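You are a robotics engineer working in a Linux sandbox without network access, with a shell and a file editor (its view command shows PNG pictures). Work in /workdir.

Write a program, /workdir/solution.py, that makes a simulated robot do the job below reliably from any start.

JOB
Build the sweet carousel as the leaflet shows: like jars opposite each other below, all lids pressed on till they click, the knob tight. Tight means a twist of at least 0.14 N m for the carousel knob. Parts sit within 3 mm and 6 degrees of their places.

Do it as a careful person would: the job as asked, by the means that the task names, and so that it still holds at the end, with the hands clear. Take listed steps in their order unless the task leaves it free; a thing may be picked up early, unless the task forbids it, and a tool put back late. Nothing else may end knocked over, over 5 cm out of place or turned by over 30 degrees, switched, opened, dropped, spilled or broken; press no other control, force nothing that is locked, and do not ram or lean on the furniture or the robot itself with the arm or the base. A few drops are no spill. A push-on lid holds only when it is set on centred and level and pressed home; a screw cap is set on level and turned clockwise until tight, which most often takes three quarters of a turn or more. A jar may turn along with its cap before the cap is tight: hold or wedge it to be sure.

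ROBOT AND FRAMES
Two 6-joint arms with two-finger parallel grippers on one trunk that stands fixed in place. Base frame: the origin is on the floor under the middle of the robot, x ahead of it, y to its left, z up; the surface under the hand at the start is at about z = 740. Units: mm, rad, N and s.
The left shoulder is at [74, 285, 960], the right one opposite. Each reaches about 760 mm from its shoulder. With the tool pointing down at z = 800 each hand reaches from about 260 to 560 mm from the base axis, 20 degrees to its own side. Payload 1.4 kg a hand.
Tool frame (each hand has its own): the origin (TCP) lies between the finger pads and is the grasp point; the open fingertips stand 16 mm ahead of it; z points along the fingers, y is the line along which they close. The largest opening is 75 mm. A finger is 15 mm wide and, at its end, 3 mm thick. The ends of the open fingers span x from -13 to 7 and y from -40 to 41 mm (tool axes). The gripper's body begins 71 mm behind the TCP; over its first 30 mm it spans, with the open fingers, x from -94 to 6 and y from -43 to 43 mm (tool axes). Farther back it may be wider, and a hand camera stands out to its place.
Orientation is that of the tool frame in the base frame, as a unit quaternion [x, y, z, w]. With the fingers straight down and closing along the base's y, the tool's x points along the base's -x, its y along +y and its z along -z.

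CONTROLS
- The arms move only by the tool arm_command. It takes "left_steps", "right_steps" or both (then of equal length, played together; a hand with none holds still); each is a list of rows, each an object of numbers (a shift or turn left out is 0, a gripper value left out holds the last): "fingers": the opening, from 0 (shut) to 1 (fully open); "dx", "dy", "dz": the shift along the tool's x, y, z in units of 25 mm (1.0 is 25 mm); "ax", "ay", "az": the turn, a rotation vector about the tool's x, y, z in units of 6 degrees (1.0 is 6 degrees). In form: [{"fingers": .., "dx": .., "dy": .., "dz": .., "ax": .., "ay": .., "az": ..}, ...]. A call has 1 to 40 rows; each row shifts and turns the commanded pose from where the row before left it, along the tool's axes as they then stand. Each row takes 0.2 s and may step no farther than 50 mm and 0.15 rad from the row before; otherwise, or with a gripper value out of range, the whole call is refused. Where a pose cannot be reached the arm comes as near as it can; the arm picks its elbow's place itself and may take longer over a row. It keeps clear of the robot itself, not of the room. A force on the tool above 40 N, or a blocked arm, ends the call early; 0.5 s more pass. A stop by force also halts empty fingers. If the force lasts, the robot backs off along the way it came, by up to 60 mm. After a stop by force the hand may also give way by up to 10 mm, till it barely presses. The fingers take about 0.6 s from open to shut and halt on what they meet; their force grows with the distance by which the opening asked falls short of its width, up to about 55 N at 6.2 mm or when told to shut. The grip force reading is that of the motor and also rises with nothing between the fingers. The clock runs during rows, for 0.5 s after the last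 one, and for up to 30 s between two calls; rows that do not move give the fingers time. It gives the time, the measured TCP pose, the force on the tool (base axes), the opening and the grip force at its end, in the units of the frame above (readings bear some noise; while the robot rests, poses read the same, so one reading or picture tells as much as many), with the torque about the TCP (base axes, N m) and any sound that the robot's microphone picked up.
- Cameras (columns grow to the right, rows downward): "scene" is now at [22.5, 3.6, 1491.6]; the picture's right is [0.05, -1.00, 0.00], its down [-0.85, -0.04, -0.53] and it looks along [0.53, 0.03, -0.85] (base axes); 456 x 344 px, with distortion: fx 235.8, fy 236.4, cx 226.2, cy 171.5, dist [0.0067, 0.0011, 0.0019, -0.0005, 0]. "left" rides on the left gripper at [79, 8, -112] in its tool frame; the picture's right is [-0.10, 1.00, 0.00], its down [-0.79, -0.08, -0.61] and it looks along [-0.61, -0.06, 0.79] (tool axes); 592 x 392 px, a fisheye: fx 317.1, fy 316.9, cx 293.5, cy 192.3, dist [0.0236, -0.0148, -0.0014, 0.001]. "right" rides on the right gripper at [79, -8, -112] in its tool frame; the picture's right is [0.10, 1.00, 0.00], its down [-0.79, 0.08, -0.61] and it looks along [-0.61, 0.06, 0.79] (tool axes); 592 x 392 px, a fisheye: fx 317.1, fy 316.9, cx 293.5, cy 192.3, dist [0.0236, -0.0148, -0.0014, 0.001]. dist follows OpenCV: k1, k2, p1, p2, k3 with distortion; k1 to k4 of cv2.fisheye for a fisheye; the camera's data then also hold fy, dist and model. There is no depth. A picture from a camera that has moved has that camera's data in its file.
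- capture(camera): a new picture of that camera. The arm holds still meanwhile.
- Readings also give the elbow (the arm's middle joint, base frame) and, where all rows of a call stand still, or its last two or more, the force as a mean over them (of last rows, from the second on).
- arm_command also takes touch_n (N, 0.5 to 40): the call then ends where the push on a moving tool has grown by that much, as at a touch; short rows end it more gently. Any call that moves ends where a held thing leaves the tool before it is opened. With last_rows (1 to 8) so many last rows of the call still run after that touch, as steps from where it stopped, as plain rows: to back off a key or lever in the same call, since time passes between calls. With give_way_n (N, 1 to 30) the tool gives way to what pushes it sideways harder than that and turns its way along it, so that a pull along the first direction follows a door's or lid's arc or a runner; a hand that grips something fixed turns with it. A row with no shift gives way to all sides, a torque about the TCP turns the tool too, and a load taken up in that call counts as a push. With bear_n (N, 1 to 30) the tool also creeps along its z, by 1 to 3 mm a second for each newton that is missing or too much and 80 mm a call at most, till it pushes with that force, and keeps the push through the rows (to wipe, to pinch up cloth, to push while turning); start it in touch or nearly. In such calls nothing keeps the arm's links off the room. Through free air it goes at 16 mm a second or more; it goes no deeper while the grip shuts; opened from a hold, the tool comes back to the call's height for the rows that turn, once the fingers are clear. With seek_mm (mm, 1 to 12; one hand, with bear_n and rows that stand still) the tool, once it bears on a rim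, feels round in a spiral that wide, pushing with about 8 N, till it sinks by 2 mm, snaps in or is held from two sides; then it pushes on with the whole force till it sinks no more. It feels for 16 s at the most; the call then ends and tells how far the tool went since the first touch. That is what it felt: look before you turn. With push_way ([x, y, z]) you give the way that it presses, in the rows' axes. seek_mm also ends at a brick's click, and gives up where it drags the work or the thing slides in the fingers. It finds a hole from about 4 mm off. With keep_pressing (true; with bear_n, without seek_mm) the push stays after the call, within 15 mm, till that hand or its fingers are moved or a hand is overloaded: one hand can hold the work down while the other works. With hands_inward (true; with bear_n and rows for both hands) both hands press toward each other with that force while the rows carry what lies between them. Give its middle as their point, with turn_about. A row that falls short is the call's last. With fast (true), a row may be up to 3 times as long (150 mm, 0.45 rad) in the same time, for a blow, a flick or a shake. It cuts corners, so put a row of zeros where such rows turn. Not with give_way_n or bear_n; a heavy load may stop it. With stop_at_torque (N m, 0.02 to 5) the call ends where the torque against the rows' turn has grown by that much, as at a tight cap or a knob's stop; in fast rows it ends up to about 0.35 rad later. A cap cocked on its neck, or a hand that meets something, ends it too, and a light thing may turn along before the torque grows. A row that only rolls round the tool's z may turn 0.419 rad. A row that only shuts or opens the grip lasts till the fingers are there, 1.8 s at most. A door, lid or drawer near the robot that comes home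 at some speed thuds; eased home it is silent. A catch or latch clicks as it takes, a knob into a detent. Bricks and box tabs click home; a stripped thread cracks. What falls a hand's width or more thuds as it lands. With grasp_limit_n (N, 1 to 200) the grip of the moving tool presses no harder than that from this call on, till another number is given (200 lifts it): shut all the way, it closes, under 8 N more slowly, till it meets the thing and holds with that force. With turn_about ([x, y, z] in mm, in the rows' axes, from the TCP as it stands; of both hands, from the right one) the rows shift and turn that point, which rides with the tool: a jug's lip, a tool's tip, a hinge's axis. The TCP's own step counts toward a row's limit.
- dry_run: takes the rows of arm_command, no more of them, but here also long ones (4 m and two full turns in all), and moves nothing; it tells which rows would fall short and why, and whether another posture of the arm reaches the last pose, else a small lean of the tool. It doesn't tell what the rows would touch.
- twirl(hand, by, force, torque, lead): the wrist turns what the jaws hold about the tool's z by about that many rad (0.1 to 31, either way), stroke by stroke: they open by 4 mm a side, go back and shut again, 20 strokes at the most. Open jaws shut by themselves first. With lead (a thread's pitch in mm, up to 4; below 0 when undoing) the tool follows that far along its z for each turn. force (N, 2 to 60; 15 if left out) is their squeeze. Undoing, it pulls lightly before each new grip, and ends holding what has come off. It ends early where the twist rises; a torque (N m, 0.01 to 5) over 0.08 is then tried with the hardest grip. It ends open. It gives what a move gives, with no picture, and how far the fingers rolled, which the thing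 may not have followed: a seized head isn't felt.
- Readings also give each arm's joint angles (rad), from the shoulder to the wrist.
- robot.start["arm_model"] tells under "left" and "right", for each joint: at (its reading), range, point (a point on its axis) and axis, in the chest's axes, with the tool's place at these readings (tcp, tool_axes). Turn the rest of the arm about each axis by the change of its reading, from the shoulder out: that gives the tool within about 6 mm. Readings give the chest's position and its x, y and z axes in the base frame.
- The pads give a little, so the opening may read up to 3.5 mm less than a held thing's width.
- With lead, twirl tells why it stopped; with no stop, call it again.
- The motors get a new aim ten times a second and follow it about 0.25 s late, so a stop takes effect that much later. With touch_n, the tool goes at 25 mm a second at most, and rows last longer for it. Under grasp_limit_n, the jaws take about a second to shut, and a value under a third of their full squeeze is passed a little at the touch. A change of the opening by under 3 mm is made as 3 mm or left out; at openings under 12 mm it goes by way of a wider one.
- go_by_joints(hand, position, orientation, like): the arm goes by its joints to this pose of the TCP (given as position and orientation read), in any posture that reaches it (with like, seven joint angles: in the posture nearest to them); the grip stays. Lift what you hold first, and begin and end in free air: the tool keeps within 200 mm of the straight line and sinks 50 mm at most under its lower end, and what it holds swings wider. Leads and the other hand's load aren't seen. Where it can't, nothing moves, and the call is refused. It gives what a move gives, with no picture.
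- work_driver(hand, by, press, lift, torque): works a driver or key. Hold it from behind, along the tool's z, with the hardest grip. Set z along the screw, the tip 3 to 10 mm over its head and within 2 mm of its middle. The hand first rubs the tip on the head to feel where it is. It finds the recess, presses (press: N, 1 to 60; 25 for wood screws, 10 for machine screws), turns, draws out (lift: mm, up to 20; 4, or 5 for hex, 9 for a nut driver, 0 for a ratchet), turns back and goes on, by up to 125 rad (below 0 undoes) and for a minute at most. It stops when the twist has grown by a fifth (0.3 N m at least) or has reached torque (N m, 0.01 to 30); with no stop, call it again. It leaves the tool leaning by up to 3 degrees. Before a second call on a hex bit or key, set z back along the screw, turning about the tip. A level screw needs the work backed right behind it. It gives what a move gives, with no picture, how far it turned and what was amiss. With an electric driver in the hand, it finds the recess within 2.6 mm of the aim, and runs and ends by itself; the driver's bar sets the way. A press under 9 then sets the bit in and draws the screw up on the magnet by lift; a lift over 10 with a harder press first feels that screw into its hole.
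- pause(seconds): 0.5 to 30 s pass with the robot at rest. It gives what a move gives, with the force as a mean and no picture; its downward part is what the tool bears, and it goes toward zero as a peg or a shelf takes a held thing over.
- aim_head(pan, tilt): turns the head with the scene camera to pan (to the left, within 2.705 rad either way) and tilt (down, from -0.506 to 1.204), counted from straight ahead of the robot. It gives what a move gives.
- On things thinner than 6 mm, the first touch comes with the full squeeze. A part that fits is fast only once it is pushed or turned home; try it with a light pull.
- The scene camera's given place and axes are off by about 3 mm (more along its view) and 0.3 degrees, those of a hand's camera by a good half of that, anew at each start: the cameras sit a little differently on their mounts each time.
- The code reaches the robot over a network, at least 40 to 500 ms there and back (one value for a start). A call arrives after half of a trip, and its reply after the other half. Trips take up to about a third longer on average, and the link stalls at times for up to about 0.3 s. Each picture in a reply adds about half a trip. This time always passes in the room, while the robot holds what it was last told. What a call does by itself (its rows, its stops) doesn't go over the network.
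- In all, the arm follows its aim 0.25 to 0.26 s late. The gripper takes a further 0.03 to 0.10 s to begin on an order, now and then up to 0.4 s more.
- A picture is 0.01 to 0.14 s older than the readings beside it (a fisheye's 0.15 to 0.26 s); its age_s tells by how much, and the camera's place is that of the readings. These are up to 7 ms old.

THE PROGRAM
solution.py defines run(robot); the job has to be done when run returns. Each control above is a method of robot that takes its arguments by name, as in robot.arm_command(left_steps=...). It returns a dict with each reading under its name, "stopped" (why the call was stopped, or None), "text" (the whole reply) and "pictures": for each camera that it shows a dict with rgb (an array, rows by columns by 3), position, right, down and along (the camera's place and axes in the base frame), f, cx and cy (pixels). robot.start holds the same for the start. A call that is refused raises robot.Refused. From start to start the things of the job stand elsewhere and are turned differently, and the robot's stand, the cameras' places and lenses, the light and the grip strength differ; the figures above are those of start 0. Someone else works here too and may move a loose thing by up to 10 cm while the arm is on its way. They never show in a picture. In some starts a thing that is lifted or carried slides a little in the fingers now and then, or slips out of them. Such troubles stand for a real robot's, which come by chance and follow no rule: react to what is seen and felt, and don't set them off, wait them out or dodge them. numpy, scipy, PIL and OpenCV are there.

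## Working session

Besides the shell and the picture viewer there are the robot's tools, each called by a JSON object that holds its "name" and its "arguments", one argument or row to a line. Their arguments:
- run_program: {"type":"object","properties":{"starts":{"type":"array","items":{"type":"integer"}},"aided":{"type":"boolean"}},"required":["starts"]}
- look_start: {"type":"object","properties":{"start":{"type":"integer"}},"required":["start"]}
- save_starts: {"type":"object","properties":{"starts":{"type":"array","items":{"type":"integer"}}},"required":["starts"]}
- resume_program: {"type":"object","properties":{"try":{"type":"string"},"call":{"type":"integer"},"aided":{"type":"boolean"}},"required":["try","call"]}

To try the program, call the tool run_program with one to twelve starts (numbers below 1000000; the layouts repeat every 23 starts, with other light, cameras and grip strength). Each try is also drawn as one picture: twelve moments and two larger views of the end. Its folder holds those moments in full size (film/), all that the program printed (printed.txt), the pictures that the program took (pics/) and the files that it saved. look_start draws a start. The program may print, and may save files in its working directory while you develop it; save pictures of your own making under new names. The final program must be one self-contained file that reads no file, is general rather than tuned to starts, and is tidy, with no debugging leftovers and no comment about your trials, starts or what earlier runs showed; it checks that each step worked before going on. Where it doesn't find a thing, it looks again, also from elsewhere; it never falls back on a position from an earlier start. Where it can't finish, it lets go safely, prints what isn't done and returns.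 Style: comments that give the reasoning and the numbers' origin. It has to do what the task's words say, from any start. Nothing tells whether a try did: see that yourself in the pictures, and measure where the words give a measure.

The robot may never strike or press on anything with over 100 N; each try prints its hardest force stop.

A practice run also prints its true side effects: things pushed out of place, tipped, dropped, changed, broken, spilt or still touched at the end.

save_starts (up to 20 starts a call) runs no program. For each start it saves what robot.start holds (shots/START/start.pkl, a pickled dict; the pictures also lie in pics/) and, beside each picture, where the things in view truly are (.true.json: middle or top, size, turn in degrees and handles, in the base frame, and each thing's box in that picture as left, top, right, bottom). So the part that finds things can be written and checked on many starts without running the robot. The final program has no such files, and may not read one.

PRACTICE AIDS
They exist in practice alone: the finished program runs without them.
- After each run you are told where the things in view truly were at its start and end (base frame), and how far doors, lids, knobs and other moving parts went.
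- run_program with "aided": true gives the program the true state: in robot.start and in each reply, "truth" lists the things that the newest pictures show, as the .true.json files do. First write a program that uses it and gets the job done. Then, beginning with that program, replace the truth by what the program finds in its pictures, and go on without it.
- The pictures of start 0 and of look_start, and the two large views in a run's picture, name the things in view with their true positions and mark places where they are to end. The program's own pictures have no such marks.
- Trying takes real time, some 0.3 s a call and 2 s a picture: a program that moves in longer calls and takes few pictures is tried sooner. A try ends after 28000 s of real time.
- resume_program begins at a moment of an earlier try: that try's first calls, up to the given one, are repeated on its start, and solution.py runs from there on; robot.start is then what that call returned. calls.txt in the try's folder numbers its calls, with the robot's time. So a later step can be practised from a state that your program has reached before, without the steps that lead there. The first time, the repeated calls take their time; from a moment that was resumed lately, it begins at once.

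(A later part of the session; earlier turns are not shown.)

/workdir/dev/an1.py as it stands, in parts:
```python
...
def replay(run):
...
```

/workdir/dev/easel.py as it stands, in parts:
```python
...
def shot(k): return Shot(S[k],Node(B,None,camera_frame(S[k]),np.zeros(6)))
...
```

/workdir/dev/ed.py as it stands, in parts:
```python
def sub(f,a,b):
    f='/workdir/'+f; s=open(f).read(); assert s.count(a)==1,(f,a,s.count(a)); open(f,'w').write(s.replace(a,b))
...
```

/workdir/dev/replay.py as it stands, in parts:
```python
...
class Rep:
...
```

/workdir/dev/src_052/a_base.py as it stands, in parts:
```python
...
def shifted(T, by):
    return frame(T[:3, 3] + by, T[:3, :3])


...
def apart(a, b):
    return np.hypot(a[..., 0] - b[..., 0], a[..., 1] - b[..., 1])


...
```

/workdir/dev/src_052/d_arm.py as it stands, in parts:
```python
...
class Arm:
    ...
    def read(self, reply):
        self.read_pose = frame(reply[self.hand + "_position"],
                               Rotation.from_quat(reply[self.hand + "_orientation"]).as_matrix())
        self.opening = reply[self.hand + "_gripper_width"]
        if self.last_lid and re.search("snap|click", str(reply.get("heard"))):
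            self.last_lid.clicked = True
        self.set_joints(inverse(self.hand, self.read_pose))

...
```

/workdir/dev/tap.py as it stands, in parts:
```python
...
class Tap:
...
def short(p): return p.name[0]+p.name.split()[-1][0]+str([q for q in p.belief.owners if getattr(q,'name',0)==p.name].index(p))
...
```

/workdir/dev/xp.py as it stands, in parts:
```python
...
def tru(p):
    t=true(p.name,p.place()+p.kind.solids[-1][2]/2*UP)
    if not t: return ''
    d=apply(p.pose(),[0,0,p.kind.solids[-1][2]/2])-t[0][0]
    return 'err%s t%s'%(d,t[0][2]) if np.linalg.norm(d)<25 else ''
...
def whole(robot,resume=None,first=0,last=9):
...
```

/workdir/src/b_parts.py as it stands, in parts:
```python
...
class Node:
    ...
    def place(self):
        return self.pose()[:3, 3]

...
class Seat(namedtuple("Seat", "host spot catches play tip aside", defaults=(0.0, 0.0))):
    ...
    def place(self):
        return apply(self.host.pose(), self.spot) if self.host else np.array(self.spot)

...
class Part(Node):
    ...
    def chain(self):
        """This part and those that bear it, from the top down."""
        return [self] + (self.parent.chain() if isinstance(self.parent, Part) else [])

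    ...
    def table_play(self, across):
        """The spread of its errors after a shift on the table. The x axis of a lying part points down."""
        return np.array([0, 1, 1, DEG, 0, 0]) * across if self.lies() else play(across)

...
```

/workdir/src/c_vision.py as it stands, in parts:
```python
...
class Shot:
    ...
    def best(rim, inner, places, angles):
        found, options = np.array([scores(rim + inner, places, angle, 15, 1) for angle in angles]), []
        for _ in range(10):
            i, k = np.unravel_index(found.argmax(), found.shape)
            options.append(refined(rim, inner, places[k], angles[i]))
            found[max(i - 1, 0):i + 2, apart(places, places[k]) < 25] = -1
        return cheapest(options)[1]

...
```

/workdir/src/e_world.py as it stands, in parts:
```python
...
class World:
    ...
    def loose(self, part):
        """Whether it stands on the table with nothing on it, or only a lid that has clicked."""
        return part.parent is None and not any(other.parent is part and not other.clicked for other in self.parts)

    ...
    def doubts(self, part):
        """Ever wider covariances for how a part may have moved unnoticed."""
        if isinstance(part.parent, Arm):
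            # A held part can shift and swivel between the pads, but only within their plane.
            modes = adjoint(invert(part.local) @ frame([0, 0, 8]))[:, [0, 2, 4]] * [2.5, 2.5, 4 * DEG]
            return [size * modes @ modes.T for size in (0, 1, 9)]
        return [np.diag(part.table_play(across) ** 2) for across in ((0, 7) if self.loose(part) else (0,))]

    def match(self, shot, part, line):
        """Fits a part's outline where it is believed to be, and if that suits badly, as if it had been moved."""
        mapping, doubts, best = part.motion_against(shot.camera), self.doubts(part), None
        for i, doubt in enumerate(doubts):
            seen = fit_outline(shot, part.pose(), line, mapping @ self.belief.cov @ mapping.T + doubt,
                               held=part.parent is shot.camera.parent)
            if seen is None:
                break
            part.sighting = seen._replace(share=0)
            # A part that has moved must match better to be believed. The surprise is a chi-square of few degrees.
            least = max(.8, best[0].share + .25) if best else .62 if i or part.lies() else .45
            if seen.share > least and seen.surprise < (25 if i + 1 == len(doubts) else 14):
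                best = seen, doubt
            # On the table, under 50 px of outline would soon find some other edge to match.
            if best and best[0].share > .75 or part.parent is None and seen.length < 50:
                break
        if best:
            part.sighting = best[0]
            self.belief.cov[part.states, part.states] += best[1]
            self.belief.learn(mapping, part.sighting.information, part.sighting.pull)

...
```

```bash
cd /workdir && PYTHONPATH=dev python - <<'E'
from ed import *
f='src/e_world.py'
sub(f,'''        return [np.diag(part.table_play(across) ** 2) for across in ((0, 7) if self.loose(part) else (0,))]
''','''        # A tier's broad rim also tells whether the whole carousel has shifted.
        movable = self.loose(part) or part.kind.pockets
        return [np.diag(part.table_play(across) ** 2) for across in ((0, 7) if movable else (0,))]
''')
sub(f,'''            part.sighting = best[0]
            self.belief.cov[part.states, part.states] += best[1]
''','''            part.sighting, base = best[0], part.chain()[-1]
            self.belief.cov[base.states, base.states] += best[1]
''')
E
cat > dev/wide.py <<'E'
# replays runs; tells when the carousel is believed to have shifted, and how far its believed place is from the truth
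import sys
exec(open('/workdir/dev/replay.py').read())
World.look=_look
_match=World.match
def match(s,shot,part,line):
    base=part.chain()[-1]; was=base.place().copy(); _match(s,shot,part,line)
    if base.name=='foot' and apart(was,base.place())>2: builtins.print('  ',TAP.n,short(part),'fisheye'*shot.fisheye,'share %.2f'%part.sighting.share,'foot by',base.place()-was,tru(base))
World.match=match
print=lambda *a,**k:0 if str(a[0]).startswith('Done') else builtins.print('  ',TAP.n,*a)
checkpoint=lambda *a:0
for run in sys.argv[1:]:
    rep=Rep(run); TAP=Tap(rep)
    try: whole(TAP)
    except End as e: builtins.print('   diverged',e)
    builtins.print(run,rep.i,len(rep.L)-1,flush=True)
E
export OMP_NUM_THREADS=1; time (python dev/wide.py 053_start{95,96,97,98,100} > v/s0.txt & python dev/wide.py 053_start{101,102,103,104,88} > v/s1.txt; wait); cat v/s0.txt v/s1.txt
```

```text
   16 [16 44s] LAYOUT [('large tier', [420.0, 505.0]), ('small tier', [401.0, 279.0]), ('foot', [510.0, 90.0]), ('blue lid', [396.0, 53.0]), ('blue lid', [332.0, -65.0]), ('blue lid', [596.0, -341.0]), ('grape jar', [484.0, -361.0]), ('grape jar', [594.0, -144.0]), ('lemon jar', [596.0, -244.0]), ('lemon jar', [502.0, -136.0]), ('mint jar', [538.0, -51.0]), ('mint jar', [499.0, -258.0]), ('mint jar', [408.0, -222.0]), ('white lid', [403.0, -139.0]), ('white lid', [308.0, -142.0]), ('white lid', [376.0, 124.0]), ('white lid', [358.0, -304.0]), ('washer', [305.0, 9.0]), ('sleeve', [674.0, 69.0]), ('knob', [412.0, -24.0])]
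   16 [16 44s] bring left ww0[305   9 740] 50 seat[510  90 775]
   22 [22 70s]   reach left miss [0.7 0.1 0.8] hd -0 down 50 q3 2.61 err[-1.1 -2.3  0. ] t0
   26 [26 78s]   inspect [  0.9   0.4 215. ] sd 0.91 tilt 0.4 err[ 0.  -2.7  0. ] t0 err[ 0.2 -3.1  0.5] t0
   29 [29 80s]   inspect [  0.6   0.1 193.8] sd 0.81 tilt 0.3 err[-0.3 -2.9  0.8] t0 err[ 0.2 -3.   0.5] t0
   30 [30 82s]   in [  1.   -0.1 177.4]
   32 [32 87s]   wiggle [ 0.6 -0.2 -5. ]
   32 [32 87s]   in [ -1.4  -0.1 166. ]
   33 [33 90s]   lower [ 1.1 -0.8 77.5] hd 0 q3 2.03
   38 [38 96s]   fitted ww0 [ 0.9 -0.2  0.5] tilt 1.0 share 0.98 err[-0.9 -3.3  0.5] t0
   38 [38 96s] bring left lt0[420 505 740] 56 seat[510  90 783]
   43 [43 109s]   reach left miss [-0.8  0.1  0.4] hd 0 down 56 q3 2.56 err[ 1.5 -1.3  0. ] t0
   48 [48 119s]   inspect [ -0.7  -2.1 203.8] sd 0.51 tilt 0.8 err[-0.8 -2.3  0.8] t1 err[ 0.  -3.3  0.5] t0
   51 [51 121s]   inspect [  0.9   0.8 183.5] sd 0.46 tilt 0.2 err[-0.3 -2.5  0.5] t0 err[-0.1 -3.3  0.5] t0
   59 [59 134s]   wiggle [-0.6  0.3 -7.4]
   59 [59 134s]   in [ -3.    0.5 168.5]
   60 [60 135s]   in [  3.2   0.6 159.3]
   61 [61 140s]   lower [ 1.2 -0.9  0.5] hd 0 q3 2.17
   64 [64 143s]   fitted lt0 [-0.5 -0.2  0.1] tilt 0.2 share 0.81 err[-1.4 -2.   0.1] t0
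   64 [64 143s] bring right lj0[ 598 -243  740] 38 seat[491  29 786]
   70 [70 166s]   reach right miss [ 1.   1.  -0.4] hd 0 down 38 q3 1.65 err[-0.1 -2.6  0.5] t0
   74 [74 175s]   inspect [-0.2 -2.6 33.5] sd 0.48 tilt 0.7 err[-0.8 -1.4  0.4] t1 err[-1.6 -2.1  0.4] t0
   76 [76 176s]   inspect [-1.9 -2.3 10.9] sd 0.37 tilt 0.7 err[-1.5 -2.3 -0. ] t1 err[-1.5 -2.3  0.5] t0
   81 [81 184s]   in [ 0.4 -0.1 -0.8]
   81 [81 184s]   lower [ 0.1  0.  -0.9] hd 7 q3 1.57
   84 [84 187s]   fitted lj0 [-0.1 -0.4  0.5] tilt 0.8 share 0.94 err[-1.5 -2.6  1.4] t4
   84 [84 187s] bring right gj1[ 595 -143  740] 44 seat[448 110 787]
   89 [89 199s]   reach right miss [ 0.5  0.9 -0.3] hd -7 down 44 q3 1.69 err[-0.3 -1.7  0.5] t0
   93 [93 212s]   inspect [-1.2 -1.  34.5] sd 0.46 tilt 0.5 err[-1.1 -2.5 -0.1] t0 err[-1.1 -2.1  0.1] t4
   95 [95 214s]   inspect [-2.6 -1.9 10.9] sd 0.38 tilt 0.6 err[-0.2 -3.3  0.1] t0 err[-1. -2.  0.] t4
   102 [102 224s]   in [ 0.8  1.  -0.4]
   102 [102 224s]   lower [ 0.1  0.2 -0.5] hd -22 q3 1.51
   105 [105 227s]   fitted gj1 [ 0.5 -0.4  0.7] tilt 0.7 share 1.00 err[-2.1 -2.4  1.2] t3
   105 [105 227s] bring left lj1[ 502 -135  740] 44 seat[529 153 790]
   112 [112 253s]   reach left miss [1.6 1.1 1.4] hd 0 down 44 q3 1.20 err[-0.8 -2.3  0.5] t0
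   116 [116 264s]   inspect [-1.9  3.2 33.9] sd 0.45 tilt 0.6 err[-1.7 -2.2 -0.6] t0 err[-1.2 -1.5 -0. ] t3
   118 [118 265s]   inspect [-1.5  1.7 11.4] sd 0.38 tilt 0.3 err[-1.5 -1.8 -0.1] t0 err[-1.1 -1.5 -0. ] t3
   125 [125 275s]   in [ 0.9  0.5 -0.4]
   125 [125 275s]   lower [ 0.2 -0.1 -0.5] hd -41 q3 1.76
   128 [128 278s]   fitted lj1 [0.9 0.5 0.4] tilt 0.5 share 1.00 err[-1.5 -1.3  0.4] t2
   128 [128 278s] turn_tier lt0[509  92 784] -119
   132 [132 298s]   reach right miss [ 0.3 -1.2 -0.3] hd 16 down 56 q3 1.93 err[-1.  -2.  -0.3] t2
   134 [134 305s]   push 0 [-1.9 -2.3  1.4] [-2.8 -4.3  0.9]
   134 [134 305s]   spin lt0 245
   137 [137 308s]   spin lt0 0
   137 [137 308s]   fitted lj0 [ 0.5 -0.2  0.2] tilt 0.4 share 1.00 err[-1.8 -2.   0.2] t3
   137 [137 308s] bring right gj0[ 485 -360  740] 38 seat[464  45 790]
   142 [142 322s]   reach right miss [ 0.8 -0.5 -0.8] hd -0 down 38 q3 2.23 err[-0.5 -2.3  0.5] t0
   146 [146 332s]   inspect [-3.5 -0.9 34.4] sd 0.46 tilt 0.6 err[-1.3 -2.   0.1] t1 err[-1.1 -2.   0.7] t3
   148 [148 334s]   inspect [-2.2 -0.8 11.9] sd 0.36 tilt 0.7 err[-0.9 -2.  -0.4] t1 err[-1.1 -2.1  0.8] t3
   155 [155 345s]   in [-0.   0.3 -1.5]
   155 [155 345s]   lower [-0.   0.  -1.5] hd 0 q3 1.64
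   158 [158 348s]   fitted gj0 [-0.7 -0.1  0.8] tilt 0.6 share 1.00 err[-2.  -2.7  1.6] t0
   158 [158 348s] bring left wl0[ 403 -138  740] 38 seat[464 135 848]
   163 [163 369s]   reach left miss [ 79.3  32.  -25.1] hd -3 down 38 q3 1.50 err[-0.4 -1.   0.5] t0
   168 [168 386s] bring left wl2[375 124 740] 38 seat[464 135 848]
   174 [174 407s]   reach left miss [-0.6  0.4  0. ] hd 7 down 38 q3 2.49 err[-1.6 -2.   0.5] t0
   178 [178 415s]   inspect [ 2.   0.9 37.9] sd 0.56 tilt 0.3 err[-1.8 -2.3 -0. ] t0 err[-0.9 -2.1  0.6] t0
   180 [180 416s]   inspect [-1.  -1.4 13.2] sd 0.45 tilt 0.2 err[-1.7 -1.6  0.2] t0 err[-0.9 -2.   0.6] t0
   185 [185 424s]   in [-0.4  0.6  1.2]
   185 [185 424s]   lower [-0.   0.1  1.2] hd 0 q3 2.05
   188 [188 426s]   fitted wl2 [-0.1 -1.1 -0.7] tilt 0.6 share 0.97 err[-0.1 -1.7 -0.5] t0
   188 [188 426s] press left 30 wl2[465 138 848]
   190 [190 430s]   fitted wl2 [-0.1 -0.4 -0.7] tilt 0.2 share 1.00 err[-0.8 -1.4 -0.4] t0
   192 [192 434s]   push 6 [-4.6  0.6 -5.5] [ 0.4 -0.7  5.6]
   193 [193 436s]   TEXT heard: snap
   193 [193 436s]   push 17 [-4.6  0.3 -5.1] [ 0.3 -1.  16.6]
   194 [194 437s]   push 0 [ 1.6 -0.9  2.6] [ 1.7 -0.9 -0.5]
   196 [196 439s]   spin lt0 0
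   196 [196 439s]   fitted lj0 [ 0.8  0.4 -0.1] tilt 0.1 share 0.97 err[-1.6 -1.5  0.5] t0
   196 [196 439s] bring right wl3[ 359 -304  740] 38 seat[464  47 848]
   202 [202 459s]   reach right miss [ 1.2  0.9 -0.2] hd 0 down 38 q3 2.80 err[-1.  -2.5  0.5] t0
   206 [206 468s]   inspect [-0.8  0.4 35.6] sd 0.59 tilt 0.3 err[-1.1 -1.3  0.5] t0 err[-1.3 -1.7  0.5] t0
   208 [208 469s]   inspect [ 0.8  0.  11.8] sd 0.50 tilt 0.5 err[-0.5 -1.7 -0.2] t0 err[-1.3 -1.8  0.5] t0
   209 [209 471s]   in [ 1.  -0.2  2.6]
   209 [209 471s]   lower [0.2 0.1 2.6] hd -0 q3 1.57
   212 [212 474s]   fitted wl3 [-1.  -0.5 -0.7] tilt 0.7 share 0.93 err[-1.4 -2.   0. ] t0
   212 [212 474s] press right 30 wl3[465  46 848]
   214 [214 478s]   fitted wl3 [-0.7 -0.3 -0.8] tilt 0.6 share 0.94 err[-1.6 -2.1 -0.1] t0
   216 [216 482s]   push 6 [-3.9 -3.8 -5.3] [-1.3 -1.8  5.6]
   217 [217 484s]   TEXT heard: snap
   217 [217 484s]   push 17 [-3.2 -2.3 -5.6] [ 0.6  1.1 16.5]
   218 [218 485s]   push 0 [3.7 1.9 4.2] [ 3.1  3.1 -1.4]
   220 [220 487s]   spin lt0 1
   220 [220 487s]   fitted gj0 [0.6 0.  0. ] tilt 0.3 share 0.98 err[-1.2 -2.9  1.2] t0
   220 [220 487s] turn_tier lt0[509  91 784] -95
   224 [224 508s]   reach left miss [0.5 0.4 0.4] hd 39 down 53 q3 1.99 err[-1.5 -2.4  1.1] t0
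   226 [226 514s]   push 0 [-8.3 -6.8 -1.7] [-4.1 -0.3  2.2]
   226 [226 514s]   spin lt0 276
   229 [229 517s]   spin lt0 1
   229 [229 517s]   fitted gj0 [-0.1  0.5  0.2] tilt 0.3 share 1.00 err[-1.8 -1.4  0.9] t0
   229 [229 517s] bring right wl1[ 308 -143  740] 38 seat[472  40 848]
   236 [236 544s]   reach right miss [-0.  -0.   1.1] hd 14 down 38 q3 2.79 err[-0.7 -2.6  0.5] t0
   240 [240 552s]   inspect [ 1.3  0.4 37.6] sd 0.51 tilt 0.3 err[-0.7 -1.  -0.6] t0 err[-1.  -1.4  0.4] t0
   242 [242 554s]   inspect [ 1.6  0.2 15.5] sd 0.44 tilt 0.3 err[ 0.6 -1.   0.4] t0 err[-1.  -1.4  0.5] t0
   245 [245 558s]   in [ 1.   0.3 -0.5]
   245 [245 558s]   lower [ 0.1  0.2 -0.6] hd 0 q3 1.56
   246 [246 559s]   TEXT heard: snap
   248 [248 561s]   fitted lj1 [0.8 0.2 0. ] tilt 0.1 share 0.97 err[-1.2 -2.5  1.2] t0
   248 [248 561s] turn_tier lt0[510  91 784] -101
   252 [252 581s]   reach left miss [ 0.1 -0.6  1.3] hd 43 down 56 q3 1.93 err[-2.  -2.3  1.3] t0
   254 [254 587s]   push 0 [-6.2 -4.3 -1.3] [-3.4 -0.3  1. ]
   254 [254 587s]   spin lt0 267
   257 [257 590s]   spin lt0 2
   257 [257 590s]   fitted lj1 [-0.6  0.2  0.3] tilt 0.3 share 1.00 err[-2.1 -0.8  0.8] t0
   257 [257 590s] press left 30 wl1[459 131 847]
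   259 [259 598s]   fitted lj1 [-0.7  0.7  0.1] tilt 0.2 share 1.00 err[-1.8 -1.2  0.9] t0
   261 [261 602s]   push 6 [-5.2  1.3 -4.2] [-0.9  1.   7.3]
   262 [262 604s]   push 17 [-3.9  0.7 -3.8] [-1.6  0.4 16.7]
   263 [263 605s]   push 0 [ 3.2 -1.4  3.3] [-0.7  0.8  0.1]
   265 [265 607s]   spin lt0 -0
   265 [265 607s]   fitted lj1 [-0.7  0.6  0.1] tilt 0.2 share 0.93 err[-2.3 -1.4  1. ] t0
   265 [265 607s] bring right wl0[ 477 -182  740] 38 seat[469  41 848]
   271 [271 626s]   reach right miss [-0.  -0.7 -1. ] hd 0 down 38 q3 2.21 err[-0.4 -1.8  0.5] t0
   275 [275 634s]   inspect [ 0.1 -0.3 36.6] sd 0.46 tilt 0.5 err[-1.5 -1.8  0.6] t0 err[-0.6 -1.4  0.5] t0
   277 [277 636s]   inspect [ 0.1 -0.5 13.1] sd 0.40 tilt 0.3 err[-1.4 -2.  -0. ] t0 err[-0.6 -1.4  0.5] t0
   278 [278 637s]   in [ 0.2  0.3 -0.5]
   278 [278 637s]   lower [-0.   0.1 -0.5] hd 0 q3 1.57
   281 [281 640s]   fitted wl0 [-1.   0.4 -0.7] tilt 0.4 share 0.97 err[-0.7 -1.5 -0.3] t0
   281 [281 640s] press right 30 wl0[470  41 848]
   283 [283 644s]   fitted wl0 [-0.4  0.2 -0.6] tilt 0.2 share 0.98 err[-1.1 -2.  -0.2] t0
   285 [285 648s]   push 6 [-5.5 -3.  -4.6] [-0.9 -0.7  5.5]
   286 [286 650s]   TEXT heard: snap
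   286 [286 650s]   push 17 [-3.2 -2.3 -6.1] [ 0.9  0.1 18. ]
   287 [287 651s]   push 0 [1.9 1.5 4.3] [-2.  -1.8 -1.9]
   289 [289 653s]   spin lt0 0
   289 [289 653s]   fitted gj1 [ 0.5 -0.8 -0.2] tilt 0.5 share 0.95 err[-1.  -1.9  0.7] t0
   289 [289 653s] bring left ss0[675  72 740] 56 seat[509  91 813]
   295 [295 675s]   reach left miss [-0.2 -0.2  0.4] hd -31 down 56 q3 1.03 err[-1.2 -1.3  0.5] t0
   300 [300 687s]   inspect [ -0.9  -0.1 176.6] sd 0.66 tilt 0.2 err[-1.4 -0.9  2.1] t1 err[-0.7 -1.7  0.5] t0
   303 [303 688s]   inspect [ -0.3  -0.9 155. ] sd 0.61 tilt 0.2 err[-0.9 -1.6  0.5] t1 err[-0.7 -1.7  0.5] t0
   310 [310 698s]   in [  1.    1.3 140.6]
   312 [312 703s]   wiggle [ 2.8 -0.6 -2.6]
   313 [313 706s]   wiggle [ 3.5 -0.9 -2.7]
   314 [314 709s]   wiggle [-1.9 -1.2 -8.8]
   314 [314 709s]   in [ -1.1  -1.2 124.1]
   315 [315 714s]   lower [ 2.2 -2.1  0.4] hd -0 q3 2.14
   318 [318 716s]   fitted ss0 [-0.   0.2  0.3] tilt 0.4 share 0.81 err[-0.5 -2.1  0.8] t0
   318 [318 716s] bring left st0[399 280 740] 38 seat[509  91 888]
   323 [323 726s]   reach left miss [-1.7 -0.1 -1.2] hd 0 down 38 q3 2.57 err[-0.8 -0.5  0. ] t0
   328 [328 735s]   inspect [ -0.1  -1.8 102.8] sd 0.47 tilt 0.3 err[-0.5 -1.4  0.8] t0 err[-0.5 -1.6  0.5] t0
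   331 [331 737s]   inspect [-0.6 -1.5 81.5] sd 0.43 tilt 0.2 err[-1.1 -2.   0.5] t0 err[-0.5 -1.6  0.5] t0
   337 [337 746s]   wiggle [ 1.2 -1.2  8.7]
   338 [338 747s]   wiggle [ 5.9 -1.  -4.2]
   338 [338 747s]   in [ 0.9 -0.9 66.9]
   339 [339 748s]   in [ 0.  -0.1 52.1]
   340 [340 751s]   lower [ 4.5 -1.9 47.5] hd -0 q3 1.54
   343 [343 754s]   fitted st0 [ 0.2 -0.6  0.7] tilt 0.5 share 0.65 err[-1.2 -1.4  0.7] t0
   343 [343 754s] bring left kk0[412 -24 740] 44 seat[510  91 957]
   348 [348 764s]   reach left miss [-0.4 -1.3  0.3] hd 14 down 44 q3 2.05 
   352 [352 772s]   inspect [-1.9  2.3 29. ] sd 0.55 tilt 0.4  err[-0.3 -2.   0.5] t0
   354 [354 773s]   inspect [-0.8  2.   6.1] sd 0.50 tilt 0.8  err[-0.2 -2.1  0.5] t0
   361 [361 784s]   in [ 0.5 -0.1  0. ]
   361 [361 784s]   lower [ 0.1 -0.   0. ] hd 0 q3 1.59
   361 [361 784s] start_thread left seat[510  91 957]
   365 [365 792s]   fitted kk0 [ 0.6  0.7 -1. ] tilt 1.5 share 0.95 
   370 [370 809s]   stroke 0.05 [-0.2 -0.1  1.8] z 216.8
   373 [373 822s]   stroke 0.09 [ 0.  -1.5 -1.5] z 216.3
   376 [376 834s]   stroke 0.06 [-0.3 -2.3 -0.9] z 215.9
   379 [379 847s]   stroke 0.01 [ 0.  -1.7  2. ] z 215.5
   382 [382 859s]   stroke 0.07 [-0.4 -0.4  1. ] z 215.1
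   385 [385 872s]   stroke 0.02 [-0.6 -0.6  0.6] z 214.7
   389 [389 884s]   stroke 0.07 [-0.5 -0.4  1.5] z 214.1
   392 [392 896s]   stroke 0.06 [-0.2 -0.9  1.4] z 213.7
   395 [395 909s]   stroke 0.06 [-0.5 -0.6  1.5] z 213.3
   398 [398 921s]   stroke 0.10 [-0.2 -1.4  0.9] z 212.9
   401 [401 934s]   stroke 0.07 [-0.  -0.9  1.8] z 212.5
   404 [404 946s]   stroke 0.04 [-0.3 -0.9  1.8] z 212.1
   408 [408 959s]   stroke 0.08 [-0.3 -1.   2.2] z 211.6
   411 [411 971s]   stroke 0.06 [-0.1 -0.7  1.7] z 211.2
   414 [414 984s]   stroke 0.08 [-0.2 -1.4  1.5] z 210.8
   417 [417 996s]   stroke 0.01 [-0.  -1.2  0.3] z 210.4
   420 [420 1009s]   stroke 0.08 [-0.2 -0.5  1.3] z 209.9
   423 [423 1021s]   stroke 0.24 [-0.2 -0.9  2.3] z 209.5
   427 [427 1034s]   stroke 0.70 [-0.4 -1.8  3.1] z 209.3
   431 [431 1040s]   spin st0 -0
   431 [431 1040s]   fitted kk0 [ 0.1 -0.2  0.5] tilt 0.8 share 0.96 
   431 [431 1040s] bring right mj1[ 500 -257  740] 38 seat[465  62 891]
   437 [437 1060s]   reach right miss [0.6 0.  0.3] hd 0 down 38 q3 2.17 err[-0.9 -2.5  0.5] t0
   441 [441 1069s]   inspect [-2.7 -1.3 36.4] sd 0.43 tilt 0.8 err[-0.9 -2.3  0. ] t1 err[-0.5 -2.   0.1] t0
   443 [443 1071s]   inspect [-1.8 -1.  11. ] sd 0.37 tilt 0.6 err[-1.2 -2.8  0.6] t0 err[-0.5 -1.9  0.1] t0
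   450 [450 1081s]   lower [-31.8 -28.7  45. ] hd 0 q3 1.47
   diverged (451, 'arm_command')
053_start95 451 590
   13 [13 42s] LAYOUT [('large tier', [385.0, 449.0]), ('small tier', [336.0, 226.0]), ('foot', [492.0, 32.0]), ('blue lid', [265.0, -61.0]), ('blue lid', [362.0, -22.0]), ('blue lid', [352.0, -312.0]), ('grape jar', [535.0, -308.0]), ('grape jar', [625.0, 30.0]), ('lemon jar', [464.0, -119.0]), ('lemon jar', [373.0, -159.0]), ('mint jar', [415.0, -434.0]), ('mint jar', [458.0, -210.0]), ('mint jar', [541.0, -143.0]), ('white lid', [238.0, -146.0]), ('white lid', [274.0, -234.0]), ('white lid', [497.0, -409.0]), ('white lid', [274.0, -309.0]), ('washer', [295.0, 106.0]), ('sleeve', [486.0, 181.0]), ('knob', [533.0, 255.0])]
   13 [13 42s] hand_on gj1[625  30 740] left 53 left 38 ()
   13 [13 42s] bring left gj1[625  30 740] 53 seat[476 319 740]
   20 [20 71s]   reach left miss [-0.9  0.6  0.8] hd -7 down 53 q3 1.30 err[-1.2 -2.3  0.5] t0
   24 [24 82s]   inspect [-4.7 -0.8 26.2] sd 0.00 tilt 0.7 err[ 0.8 -0.5 -0.3] t1 
   26 [26 85s]   lower [ 1.6 -0.3 -0.3] hd -0 q3 2.43
   28 [28 88s] bring left ww0[295 106 740] 50 seat[493  32 775]
   33 [33 102s]   reach left miss [-1.2 -0.8 -0.3] hd -14 down 50 q3 2.83 err[-0.8  0.4  0. ] t0
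   37 [37 111s]   inspect [ -1.3   1.  214.7] sd 0.89 tilt 1.0 err[-1.7 -0.   0.7] t1 err[-0.5 -1.1  0.5] t0
   40 [40 113s]   inspect [  0.5  -0.6 192.6] sd 0.80 tilt 0.2 err[-2.   0.4  0.6] t0 err[-0.5 -1.   0.5] t0
   42 [42 119s]   wiggle [-1.7  0.2 -8.4]
   42 [42 119s]   in [ -4.    0.4 175.6]
   44 [44 124s]   wiggle [ 4.9 -0.1 -1.6]
   45 [45 127s]   wiggle [ 7.8 -0.  -0.7]
   46 [46 130s]   wiggle [ 1.1  0.2 -6.1]
   46 [46 130s]   in [  3.1   0.4 164.9]
   47 [47 134s]   lower [ 1.5 -1.5 79.6] hd -0 q3 1.90
   52 [52 140s]   fitted ww0 [ 0.8 -0.1  0.6] tilt 0.7 share 0.94 err[-1.4 -1.   0.6] t0
< truncated lines 203-853 >
...ing right wl1[ 376 -214  740] 44 seat[538  94 848]
   186 [186 412s]   reach right miss [  8.4  73.2 -25.4] hd -18 down 44 q3 2.69 err[4.5 4.  0.5] t0
   187 [187 412s] bring right wl2[ 403 -281  740] 44 seat[538  93 847]
   192 [192 422s]   reach right miss [-1.4 -0.5 -2. ] hd 0 down 44 q3 2.63 err[3.7 1.6 0.5] t0
   196 [196 432s]   inspect [ 0.5  2.7 42.5] sd 0.60 tilt 0.7 err[2.6 3.  0.3] t1 err[2.1 2.3 0.4] t0
   198 [198 434s]   inspect [-1.6  0.8 11.7] sd 0.49 tilt 0.5 err[ 2.5  3.2 -0.5] t0 err[2.1 2.3 0.4] t0
   201 [201 439s]   in [ 0.4 -1.   1. ]
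   201 [201 439s]   lower [ 0.2 -0.1  1. ] hd -0 q3 1.07
   204 [204 442s]   fitted wl2 [-0.8 -0.7 -0.9] tilt 0.4 share 0.88 err[ 3.9  3.2 -1. ] t0
   204 [204 442s] bring left wl1[ 374 -144  740] 50 seat[573 216 848]
   210 [210 466s]   reach left miss [1.3 0.2 0.9] hd 31 down 50 q3 1.68 err[3.1 2.4 0.5] t0
   214 [214 476s]   inspect [-1.2  1.4 37.4] sd 0.55 tilt 0.2 err[2.4 2.8 0.1] t0 err[1.7 3.3 0.3] t0
   216 [216 478s]   inspect [-0.7 -0.9 14.1] sd 0.49 tilt 0.2 err[ 2.   2.5 -0.1] t0 err[1.6 3.4 0.3] t0
   223 [223 488s]   in [ 0.5 -0.  -0.4]
   223 [223 488s]   lower [ 0.1 -0.1 -0.5] hd -31 q3 1.75
   226 [226 492s]   fitted wl1 [-0.8 -0.5 -0.4] tilt 0.7 share 0.89 err[ 2.3  3.  -0.7] t0
   226 [226 492s] turn_tier lt0[556 156 783] -122
   229 [229 502s]   reach left miss [ 0.1 -0.  -0.5] hd 49 down 44 q3 1.45 err[2.1 3.  0.5] t0
   231 [231 509s]   push 0 [-4.  -4.8 -1.8] [-1.7 -1.5 -0.5]
   231 [231 509s]   spin lt0 245
   234 [234 512s]   spin lt0 0
   234 [234 512s]   fitted lj1 [-0.1  0.9  0. ] tilt 0.3 share 1.00 err[1.9 3.1 0.5] t0
   234 [234 512s] press left 35 wl2[506 197 847]
   236 [236 519s]   fitted wl2 [-0.4 -0.6 -0.7] tilt 0.4 share 0.95 err[ 2.4  2.5 -0.8] t0
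   238 [238 523s]   push 6 [-4.1  0.4 -4.4] [0.3 0.7 5.9]
   239 [239 525s]   TEXT heard: snap
   239 [239 525s]   push 17 [-4.9  0.3 -5.2] [-0.9  1.2 18.2]
   240 [240 527s]   push 0 [ 2.7 -1.3  2.5] [ 1.8  0.  -1.7]
   242 [242 528s]   spin lt0 -1
   242 [242 528s]   fitted lj1 [0.1 0.7 0. ] tilt 0.3 share 0.95 err[2.1 2.5 0.7] t0
   242 [242 528s] bring right wl3[ 317 -305  740] 38 seat[515 108 848]
   248 [248 548s]   reach right miss [-0.2 -0.2 -0.2] hd 41 down 38 q3 2.73 err[4.1 1.6 0.5] t0
   252 [252 559s]   inspect [-2.4  1.8 36.1] sd 0.53 tilt 0.6 err[2.8 3.1 0.2] t0 err[2.  3.1 0.7] t0
   254 [254 561s]   inspect [ 0.2  1.6 17.6] sd 0.44 tilt 0.2 err[3.4 3.7 0.7] t0 err[2.1 3.  0.6] t0
   260 [260 572s]   wiggle [-2.1 -0.1 -6.1]
   260 [260 572s]   in [-4.2 -0.2 -0.5]
   260 [260 572s]   lower [-0.5 -0.5 -0.3] hd 0 q3 0.91
   263 [263 575s]   fitted wl3 [-0.5  1.2 -0.7] tilt 0.2 share 0.97 err[ 3.1  3.5 -0.9] t0
   263 [263 575s] turn_tier lt0[556 156 783] -66
   266 [266 580s]   reach right miss [0.6 0.9 0.4] hd 4 down 53 q3 1.46 err[2.2 2.7 0.4] t0
   268 [268 586s]   push 0 [-0.1 -3.8 -1.3] [-4.4 -6.1  1.5]
   268 [268 586s]   spin lt0 298
   271 [271 589s]   spin lt0 2
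   271 [271 589s]   fitted gj1 [-0.1  0.4  0. ] tilt 0.3 share 1.00 err[0.9 2.4 0.6] t0
   271 [271 589s] press left 30 wl3[493 168 847]
   274 [274 605s]   fitted wl3 [ 0.2  0.1 -0.7] tilt 0.3 share 0.95 err[ 2.5  2.8 -0.6] t0
   276 [276 609s]   push 6 [-5.1  1.3 -5.8] [-2.8  1.7  6.5]
   277 [277 611s]   TEXT heard: snap
   277 [277 611s]   push 17 [-3.   0.8 -3.5] [-0.4  0.1 17.5]
   278 [278 612s]   push 0 [ 3.1 -0.9  3.4] [-1.   1.3 -0.8]
   280 [280 614s]   spin lt0 -1
   280 [280 614s]   fitted gj1 [-0.6  0.7  0.1] tilt 0.3 share 0.95 err[1.6 2.7 0.7] t0
   280 [280 614s] turn_tier lt0[555 156 783] -95
   287 [287 638s]   reach right miss [1.5 0.6 1.8] hd 20 down 53 q3 1.26 err[1.9 3.1 0.5] t0
   289 [289 644s]   push 0 [-0.4 -5.2  0.6] [-1.4 -3.7  1. ]
   289 [289 644s]   spin lt0 270
   292 [292 647s]   spin lt0 2
   292 [292 647s]   fitted lj0 [-0.6  0.1 -0. ] tilt 0.3 share 1.00 err[1.4 2.5 0.4] t0
   292 [292 647s] press left 30 wl1[493 167 847]
   295 [295 663s]   fitted wl1 [-0.2 -0.2 -0.7] tilt 0.2 share 0.91 err[ 2.   3.1 -0.4] t0
   297 [297 667s]   push 6 [-5.1  0.9 -5.1] [ 0.5 -0.8  4.4]
   298 [298 669s]   TEXT heard: snap
   298 [298 669s]   push 17 [-3.9  0.7 -4.9] [-1.1 -1.  16.1]
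   299 [299 670s]   push 0 [ 3.  -1.3  2.3] [ 2.9 -0.3 -0.8]
   301 [301 672s]   spin lt0 -1
   301 [301 672s]   fitted lj0 [-0.8 -0.2  0.1] tilt 0.2 share 0.97 err[1.2 3.1 0.8] t0
   301 [301 672s] bring left ss0[323  29 740] 50 seat[556 156 813]
   306 [306 682s]   reach left miss [0.4 0.3 0.9] hd -0 down 50 q3 2.59 err[2.3 1.8 0.5] t0
   311 [311 692s]   inspect [ -0.4  -0.5 176.7] sd 0.66 tilt 0.3 err[3.1 2.5 0.2] t1 err[2.5 3.2 0.5] t0
   314 [314 694s]   inspect [  0.2   0.3 155.3] sd 0.58 tilt 0.0 err[ 2.7  3.5 -0.2] t0 err[2.5 3.2 0.5] t0
   315 [315 696s]   in [  0.1   0.1 138.2]
   316 [316 697s]   in [  0.1  -0.5 127.2]
   317 [317 702s]   lower [ 0.2 -0.4 -0.4] hd 0 q3 1.89
   320 [320 705s]   fitted ss0 [-0.  -0.1  0.1] tilt 0.4 share 0.80 err[1.4 3.  0.6] t0
   320 [320 705s] bring left st0[422 351 740] 38 seat[556 156 888]
   325 [325 715s]   reach left miss [ 1.4 -0.1  0.6] hd 0 down 38 q3 2.46 err[1.5 2.9 0. ] t0
   327 [327 718s]   TEXT stopped in row 7 (left hand): the held thing left the tool; the commanded pose is now the measured one
   327 Trying again, as the left arm was stopped: stopped in row 7 (left hand): the held thing left the tool; the commanded pose is now the measured one.
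   328 [328 719s] lose st0[417 349 801]
   331 [331 722s] bring left st0[408 346 740] 44 seat[556 156 888]
   336 [336 731s]   reach left miss [ 0.4  0.9 -0.4] hd -0 down 44 q3 2.62 err[1.4 2.4 0. ] t0
   341 [341 739s]   inspect [ -2.9  -2.4 101.9] sd 0.42 tilt 0.4 err[ 1.9  2.5 -0.1] t0 err[2.6 2.9 0.5] t0
   344 [344 741s]   inspect [ 0.1 -1.8 80.5] sd 0.40 tilt 0.1 err[2.8 3.1 0.5] t0 err[2.6 2.9 0.5] t0
   349 [349 750s]   in [-0.8 -0.1 62.4]
   350 [350 751s]   in [-0.5 -0.2 50.7]
   351 [351 754s]   lower [ 1.3 -0.3 -0.1] hd 0 q3 1.64
   354 [354 756s]   fitted st0 [0.3 0.1 0. ] tilt 0.3 share 0.95 err[2.5 2.7 0. ] t0
   354 [354 756s] bring left kk0[ 435 -155  740] 38 seat[556 156 957]
   359 [359 767s]   reach left miss [0.6 0.1 1.1] hd 0 down 38 q3 1.23 
   363 [363 777s]   inspect [-2.3  1.7 33.1] sd 0.56 tilt 0.3  err[2.5 2.8 0.5] t0
   365 [365 778s]   inspect [-2.8  1.1  8. ] sd 0.53 tilt 0.5  err[2.5 2.8 0.5] t0
   368 [368 783s]   in [ 0.5  1.2 -0.7]
   368 [368 783s]   lower [ 0.1  0.2 -0.8] hd 0 q3 1.27
   368 [368 783s] start_thread left seat[556 156 957]
   372 [372 791s]   fitted kk0 [ 0.1  0.3 -0.6] tilt 1.0 share 0.95 
   377 [377 808s]   stroke 0.04 [-0.   0.1 -0.6] z 216.9
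   380 [380 821s]   stroke 0.03 [ 0.  -1.4 -0.1] z 216.5
   383 [383 834s]   stroke 0.06 [ 0.1 -1.  -0.2] z 216.1
   386 [386 846s]   stroke 0.06 [ 0.2 -0.9  0.6] z 215.6
   389 [389 859s]   stroke 0.03 [ 0.3 -1.5  0.9] z 215.2
   392 [392 871s]   stroke 0.01 [ 0.3 -1.3  1.8] z 214.8
   396 [396 884s]   stroke 0.12 [-0.1 -0.6  1.7] z 214.2
   399 [399 897s]   stroke 0.01 [-0.1 -0.6  1.8] z 213.8
   402 [402 909s]   stroke 0.03 [ 0.1 -1.  -1.1] z 213.3
   405 [405 922s]   stroke 0.08 [ 0.1 -1.5  1.8] z 212.9
   408 [408 934s]   stroke -0.01 [-0.2 -0.4  2. ] z 212.5
   411 [411 947s]   stroke 0.05 [ 0.3 -1.   2.1] z 212.1
   415 [415 960s]   stroke 0.05 [ 0.2 -0.8  2.2] z 211.7
   418 [418 972s]   stroke 0.03 [-0.1 -0.5  2.2] z 211.3
   421 [421 985s]   stroke 0.05 [ 0.3 -1.3  0.9] z 210.9
   424 [424 998s]   stroke 0.03 [-0.2 -0.2  2.9] z 210.5
   427 [427 1010s]   stroke 0.09 [ 0.3 -1.1  1.6] z 210.1
   430 [430 1023s]   stroke 0.15 [-0.3  0.4  1.5] z 209.6
   434 [434 1036s]   stroke 0.52 [ 0.4 -0.6  2.1] z 209.2
   437 [437 1049s]   stroke 0.47 [-0.  -0.5  2.6] z 209.2
   441 [441 1056s]   spin st0 1
   441 [441 1056s]   fitted kk0 [ 0.1 -0.2  0.5] tilt 0.7 share 0.81 
   441 [441 1056s] bring left mj0[426  27 740] 38 seat[504 144 891]
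   446 [446 1068s]   reach left miss [-0.8  0.8 -0.2] hd 0 down 38 q3 2.03 err[2.5 2.4 0.5] t0
   450 [450 1076s]   inspect [-0.7 -0.3 34.9] sd 0.45 tilt 0.5 err[2.4 3.1 0.5] t1 err[ 2.7  2.9 -0. ] t0
   452 [452 1077s]   inspect [-0.2 -0.3 14.1] sd 0.37 tilt 0.2 err[2.5 3.3 0.7] t0 err[ 2.8  2.8 -0.1] t0
   453 [453 1079s]   in [ 0.9 -0.7 -0.5]
   453 [453 1079s]   lower [ 0.1 -0.2 -0.6] hd 7 q3 1.70
   456 [456 1082s]   fitted mj0 [-0.  -0.5  0.8] tilt 0.7 share 0.97 err[1.4 3.5 0.6] t1
   456 [456 1082s] bring left mj1[359 140 740] 44 seat[571 207 891]
   461 [461 1092s]   reach left miss [-1.1  0.7 -2. ] hd -0 down 44 q3 2.67 err[2.  2.8 0.5] t0
   465 [465 1101s]   inspect [-1.5  1.6 36. ] sd 0.49 tilt 0.2 err[ 2.   3.4 -0.1] t0 err[2.6 2.9 0. ] t1
   467 [467 1103s]   inspect [-0.6  0.7 11.4] sd 0.40 tilt 0.1 err[1.8 3.5 0.5] t0 err[2.5 2.8 0.1] t1
   470 [470 1108s]   in [ 1.1 -0.1  0.5]
   470 [470 1108s]   lower [ 0.1 -0.2  0.4] hd -52 q3 1.18
   473 [473 1111s]   fitted mj1 [ 0.7 -0.9  1.4] tilt 1.3 share 1.00 err[0.6 4.9 1.3] t1
   473 [473 1111s] turn_tier st0[556 156 888] -90
   476 [476 1120s]   reach left miss [-0.2  0.3 -0.8] hd 16 down 53 q3 2.02 err[2.3 3.2 0.1] t1
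   478 [478 1126s]   push 0 [-3.6 -1.4  0.9] [-4.1  0.1  1.1]
   478 [478 1126s]   spin st0 275
   481 [481 1129s]   spin st0 0
   481 [481 1129s]   fitted mj0 [ 0.1 -0.1  0.2] tilt 0.4 share 0.99 err[1.3 4.4 0.3] t1
   481 [481 1129s] bring right mj2[ 542 -238  740] 50 seat[520 116 892]
   487 [487 1148s]   reach right miss [1.8 0.2 1.4] hd 0 down 50 q3 2.10 err[4.3 2.4 0.5] t0
   492 [492 1159s]   inspect [-2.5 -0.  34.7] sd 0.47 tilt 0.7 err[2.6 3.  0.6] t1 err[2.7 2.9 0.1] t1
   494 [494 1161s]   inspect [ 1.3  0.3 19.8] sd 0.41 tilt 0.4 err[ 1.9  3.1 -0.3] t0 err[2.7 2.9 0.1] t1
   501 [501 1172s]   lower [-28.9 -30.3  47.6] hd -0 q3 1.31
   diverged (502, 'arm_command')
053_start101 502 600
   13 [13 41s] LAYOUT [('large tier', [426.0, 393.0]), ('small tier', [329.0, 215.0]), ('foot', [474.0, 46.0]), ('blue lid', [371.0, -110.0]), ('blue lid', [305.0, -310.0]), ('blue lid', [337.0, -236.0]), ('grape jar', [427.0, -417.0]), ('grape jar', [459.0, -80.0]), ('lemon jar', [559.0, -87.0]), ('lemon jar', [497.0, -264.0]), ('mint jar', [675.0, 56.0]), ('mint jar', [566.0, -392.0]), ('mint jar', [435.0, -171.0]), ('white lid', [226.0, 26.0]), ('white lid', [285.0, -123.0]), ('white lid', [256.0, -238.0]), ('white lid', [379.0, -328.0]), ('washer', [319.0, 92.0]), ('knob', [363.0, -52.0]), ('sleeve', [305.0, -15.0])]
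   13 [13 41s] bring left ww0[319  92 740] 50 seat[474  46 775]
   13 [13 41s]   reach left miss [-339.8 -311.2 -248.2] hd -7 down 50 q3 1.66 err[ 3.6 -3.   0. ] t0
   diverged (14, 'arm_command')
053_start102 14 602
   19 [19 74s] LAYOUT [('small tier', [192.0, 516.0]), ('foot', [406.0, 479.0]), ('blue lid', [602.0, 53.0]), ('blue lid', [724.0, 187.0]), ('blue lid', [218.0, 352.0]), ('grape jar', [501.0, 308.0]), ('grape jar', [664.0, 118.0]), ('lemon jar', [601.0, 427.0]), ('lemon jar', [659.0, 318.0]), ('mint jar', [744.0, 271.0]), ('mint jar', [577.0, 349.0]), ('mint jar', [509.0, 566.0]), ('white lid', [296.0, 403.0]), ('white lid', [405.0, 211.0]), ('white lid', [589.0, 234.0]), ('white lid', [452.0, 123.0]), ('washer', [356.0, 246.0]), ('knob', [345.0, 328.0]), ('sleeve', [523.0, 442.0]), ('large tier', [100.0, 755.0])]
   19 [19 74s] hand_on mj2[509 566 740] left 25 left 38 ()
   19 [19 74s] bring left mj2[509 566 740] 25 seat[268 666 740]
   24 [24 91s]   reach left miss [ 1.6 -0.   0.8] hd -7 down 25 q3 1.35 err[2.4 4.8 0.5] t0
   28 [28 104s]   inspect [-1.5 -6.6 27. ] sd 0.00 tilt 1.0 err[ 2.5  3.8 -0.5] t1 
   30 [30 108s]   lower [-2.   0.1 -0.3] hd 0 q3 1.96
   32 [32 113s] bring left ww0[356 246 740] 50 seat[406 479 775]
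   37 [37 131s]   reach left miss [-1.4 -0.2 -0.7] hd 31 down 50 q3 2.79 err[3.  4.5 0. ] t0
   41 [41 141s]   inspect [ -0.   -0.  218.7] sd 0.92 tilt 0.2 err[ 2.9  4.7 -0.3] t0 err[2.9 4.7 0.5] t0
   44 [44 144s]   inspect [  0.1   0.8 193.7] sd 0.81 tilt 0.4 err[1.9 4.5 0.7] t0 err[2.9 4.7 0.5] t0
   51 [51 159s]   in [  0.7   0.6 177.5]
   53 [53 164s]   wiggle [-0.8 -0.4 -4.7]
   53 [53 164s]   in [ -2.8  -0.5 166.2]
   54 [54 168s]   lower [ 1.2 -0.  78.2] hd -0 q3 2.48
   59 [59 176s]   fitted ww0 [ 0.3 -0.3 -0. ] tilt 1.7 share 0.96 err[ 2.4  4.4 -0. ] t0
   59 [59 176s] bring left lt0[103 756 740] 56 seat[406 479 783]
   64 [64 196s]   reach left miss [ 1.9 -0.2  0.3] hd 0 down 56 q3 2.37 err[2.3 4.  0. ] t0
   69 [69 209s]   inspect [  0.1  -0.4 207.4] sd 0.52 tilt 0.2 err[1.9 4.1 1.4] t0 err[2.9 4.4 0.5] t0
   72 [72 213s]   inspect [  1.9   0.1 186.4] sd 0.46 tilt 0.2 err[2.7 3.5 1.4] t0 err[2.8 4.4 0.5] t0
   79 [79 227s]   in [  0.    1.3 169.4]
   80 [80 229s]   in [  0.4  -0.4 156.2]
   81 [81 235s]   lower [ 0.1 -0.3  0.4] hd -0 q3 2.66
   84 [84 238s]   fitted lt0 [-0.   0.  -0.2] tilt 0.1 share 0.47 err[ 2.9  4.4 -0.2] t0
   84 [84 238s] bring left gj0[501 308 740] 38 seat[343 468 786]
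   89 [89 257s]   reach left miss [ 1.  -2.5 -1. ] hd -0 down 38 q3 2.12 err[3.2 3.9 0.5] t0
   93 [93 267s]   inspect [-2.7 -0.  35.7] sd 0.48 tilt 0.5 err[3.1 3.8 0.3] t1 err[2.5 4.1 0.2] t0
   95 [95 270s]   inspect [-3.   0.3 14.6] sd 0.39 tilt 0.3 err[2.8 4.2 0.2] t0 err[2.6 4.2 0.2] t0
   102 [102 283s]   in [ 1.6 -0.7 -0.9]
   102 [102 283s]   lower [ 0.3  0.  -1. ] hd -0 q3 2.55
   105 [105 287s]   fitted gj0 [0.1 0.9 0.5] tilt 0.6 share 0.96 err[1.9 4.2 0.6] t3
   105 [105 287s] bring left lj1[659 318 740] 44 seat[406 414 787]
   110 [110 304s]   reach left miss [ 0.7 -0.4  0.5] hd 0 down 44 q3 1.35 err[3.8 4.4 0.5] t0
   114 [114 315s]   inspect [-1.7  0.4 37.6] sd 0.48 tilt 0.3 err[2.7 4.5 0.3] t0 err[ 2.6  4.1 -0.1] t3
   116 [116 318s]   inspect [-0.6  1.  13.3] sd 0.40 tilt 0.4 err[ 2.8  4.9 -0.1] t1 err[ 2.6  4.  -0.1] t3
   121 [121 327s]   in [ 0.3 -0.7 -1.3]
   121 [121 327s]   lower [ 0.1 -0.  -1.4] hd 31 q3 2.41
   124 [124 331s]   fitted lj1 [0.9 0.3 0.5] tilt 1.3 share 0.96 err[1.5 3.6 0.6] t3
   124 [124 331s] turn_tier lt0[406 478 784] 116
   127 [127 343s]   reach left miss [-2.3 -0.7 -2. ] hd -16 down 38 q3 2.50 err[1.9 4.4 0.6] t3
   129 [129 350s]   push 0 [-7.2  1.2 -0.9] [-3.1 -1.1  0.5]
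   129 [129 350s]   spin lt0 85
   132 [132 354s]   spin lt0 -0
   132 [132 354s]   fitted gj0 [ 0.9 -0.1  0.1] tilt 0.3 share 1.00 err[1.9 3.3 0.8] t4
   132 [132 354s] bring left lj0[601 427 740] 38 seat[341 485 789]
   137 [137 370s]   reach left miss [ 0.7 -0.4  1.6] hd 7 down 38 q3 1.49 err[2.8 4.9 0.5] t0
   142 [142 387s]   inspect [-2.   1.3 36.8] sd 0.43 tilt 0.1 err[ 2.6  3.9 -0.3] t0 err[2.6 4.1 0. ] t4
   144 [144 389s]   inspect [-0.8 -0.2 14.2] sd 0.36 tilt 0.1 err[2.7 4.4 0.1] t0 err[ 2.6  4.1 -0.1] t4
   149 [149 400s]   lower [-36.3 -14.   47.2] hd -7 q3 2.57
   diverged (150, 'arm_command')
053_start103 150 608
   diverged (6, 'arm_command')
053_start104 6 618
   diverged (11, 'arm_command')
053_start88 11 617
real	5m19.690s
user	7m37.050s
sys	0m7.019s
```

```bash
cd /workdir && grep -h "foot by\|^053\|diverged" v/s0.txt v/s1.txt | cut -c1-150
```

```text
   diverged (451, 'arm_command')
053_start95 451 590
   diverged (75, 'arm_command')
053_start96 75 561
   11 ff0 fisheye share 1.00 foot by [1.7 2.2 0. ] err[3.7 3.  0.5] t0
   diverged (266, 'arm_command')
053_start97 266 630
   31 ff0 fisheye share 0.87 foot by [ 2.4 -0.5  0. ] err[4.6 1.1 0.5] t0
   32 ff0  share 0.98 foot by [-2.9  0.6  0. ] err[1.7 1.8 0.5] t0
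   diverged (474, 'arm_command')
053_start98 474 636
053_start100 609 609
   diverged (502, 'arm_command')
053_start101 502 600
   diverged (14, 'arm_command')
053_start102 14 602
   diverged (150, 'arm_command')
053_start103 150 608
   diverged (6, 'arm_command')
053_start104 6 618
   diverged (11, 'arm_command')
053_start88 11 617
```

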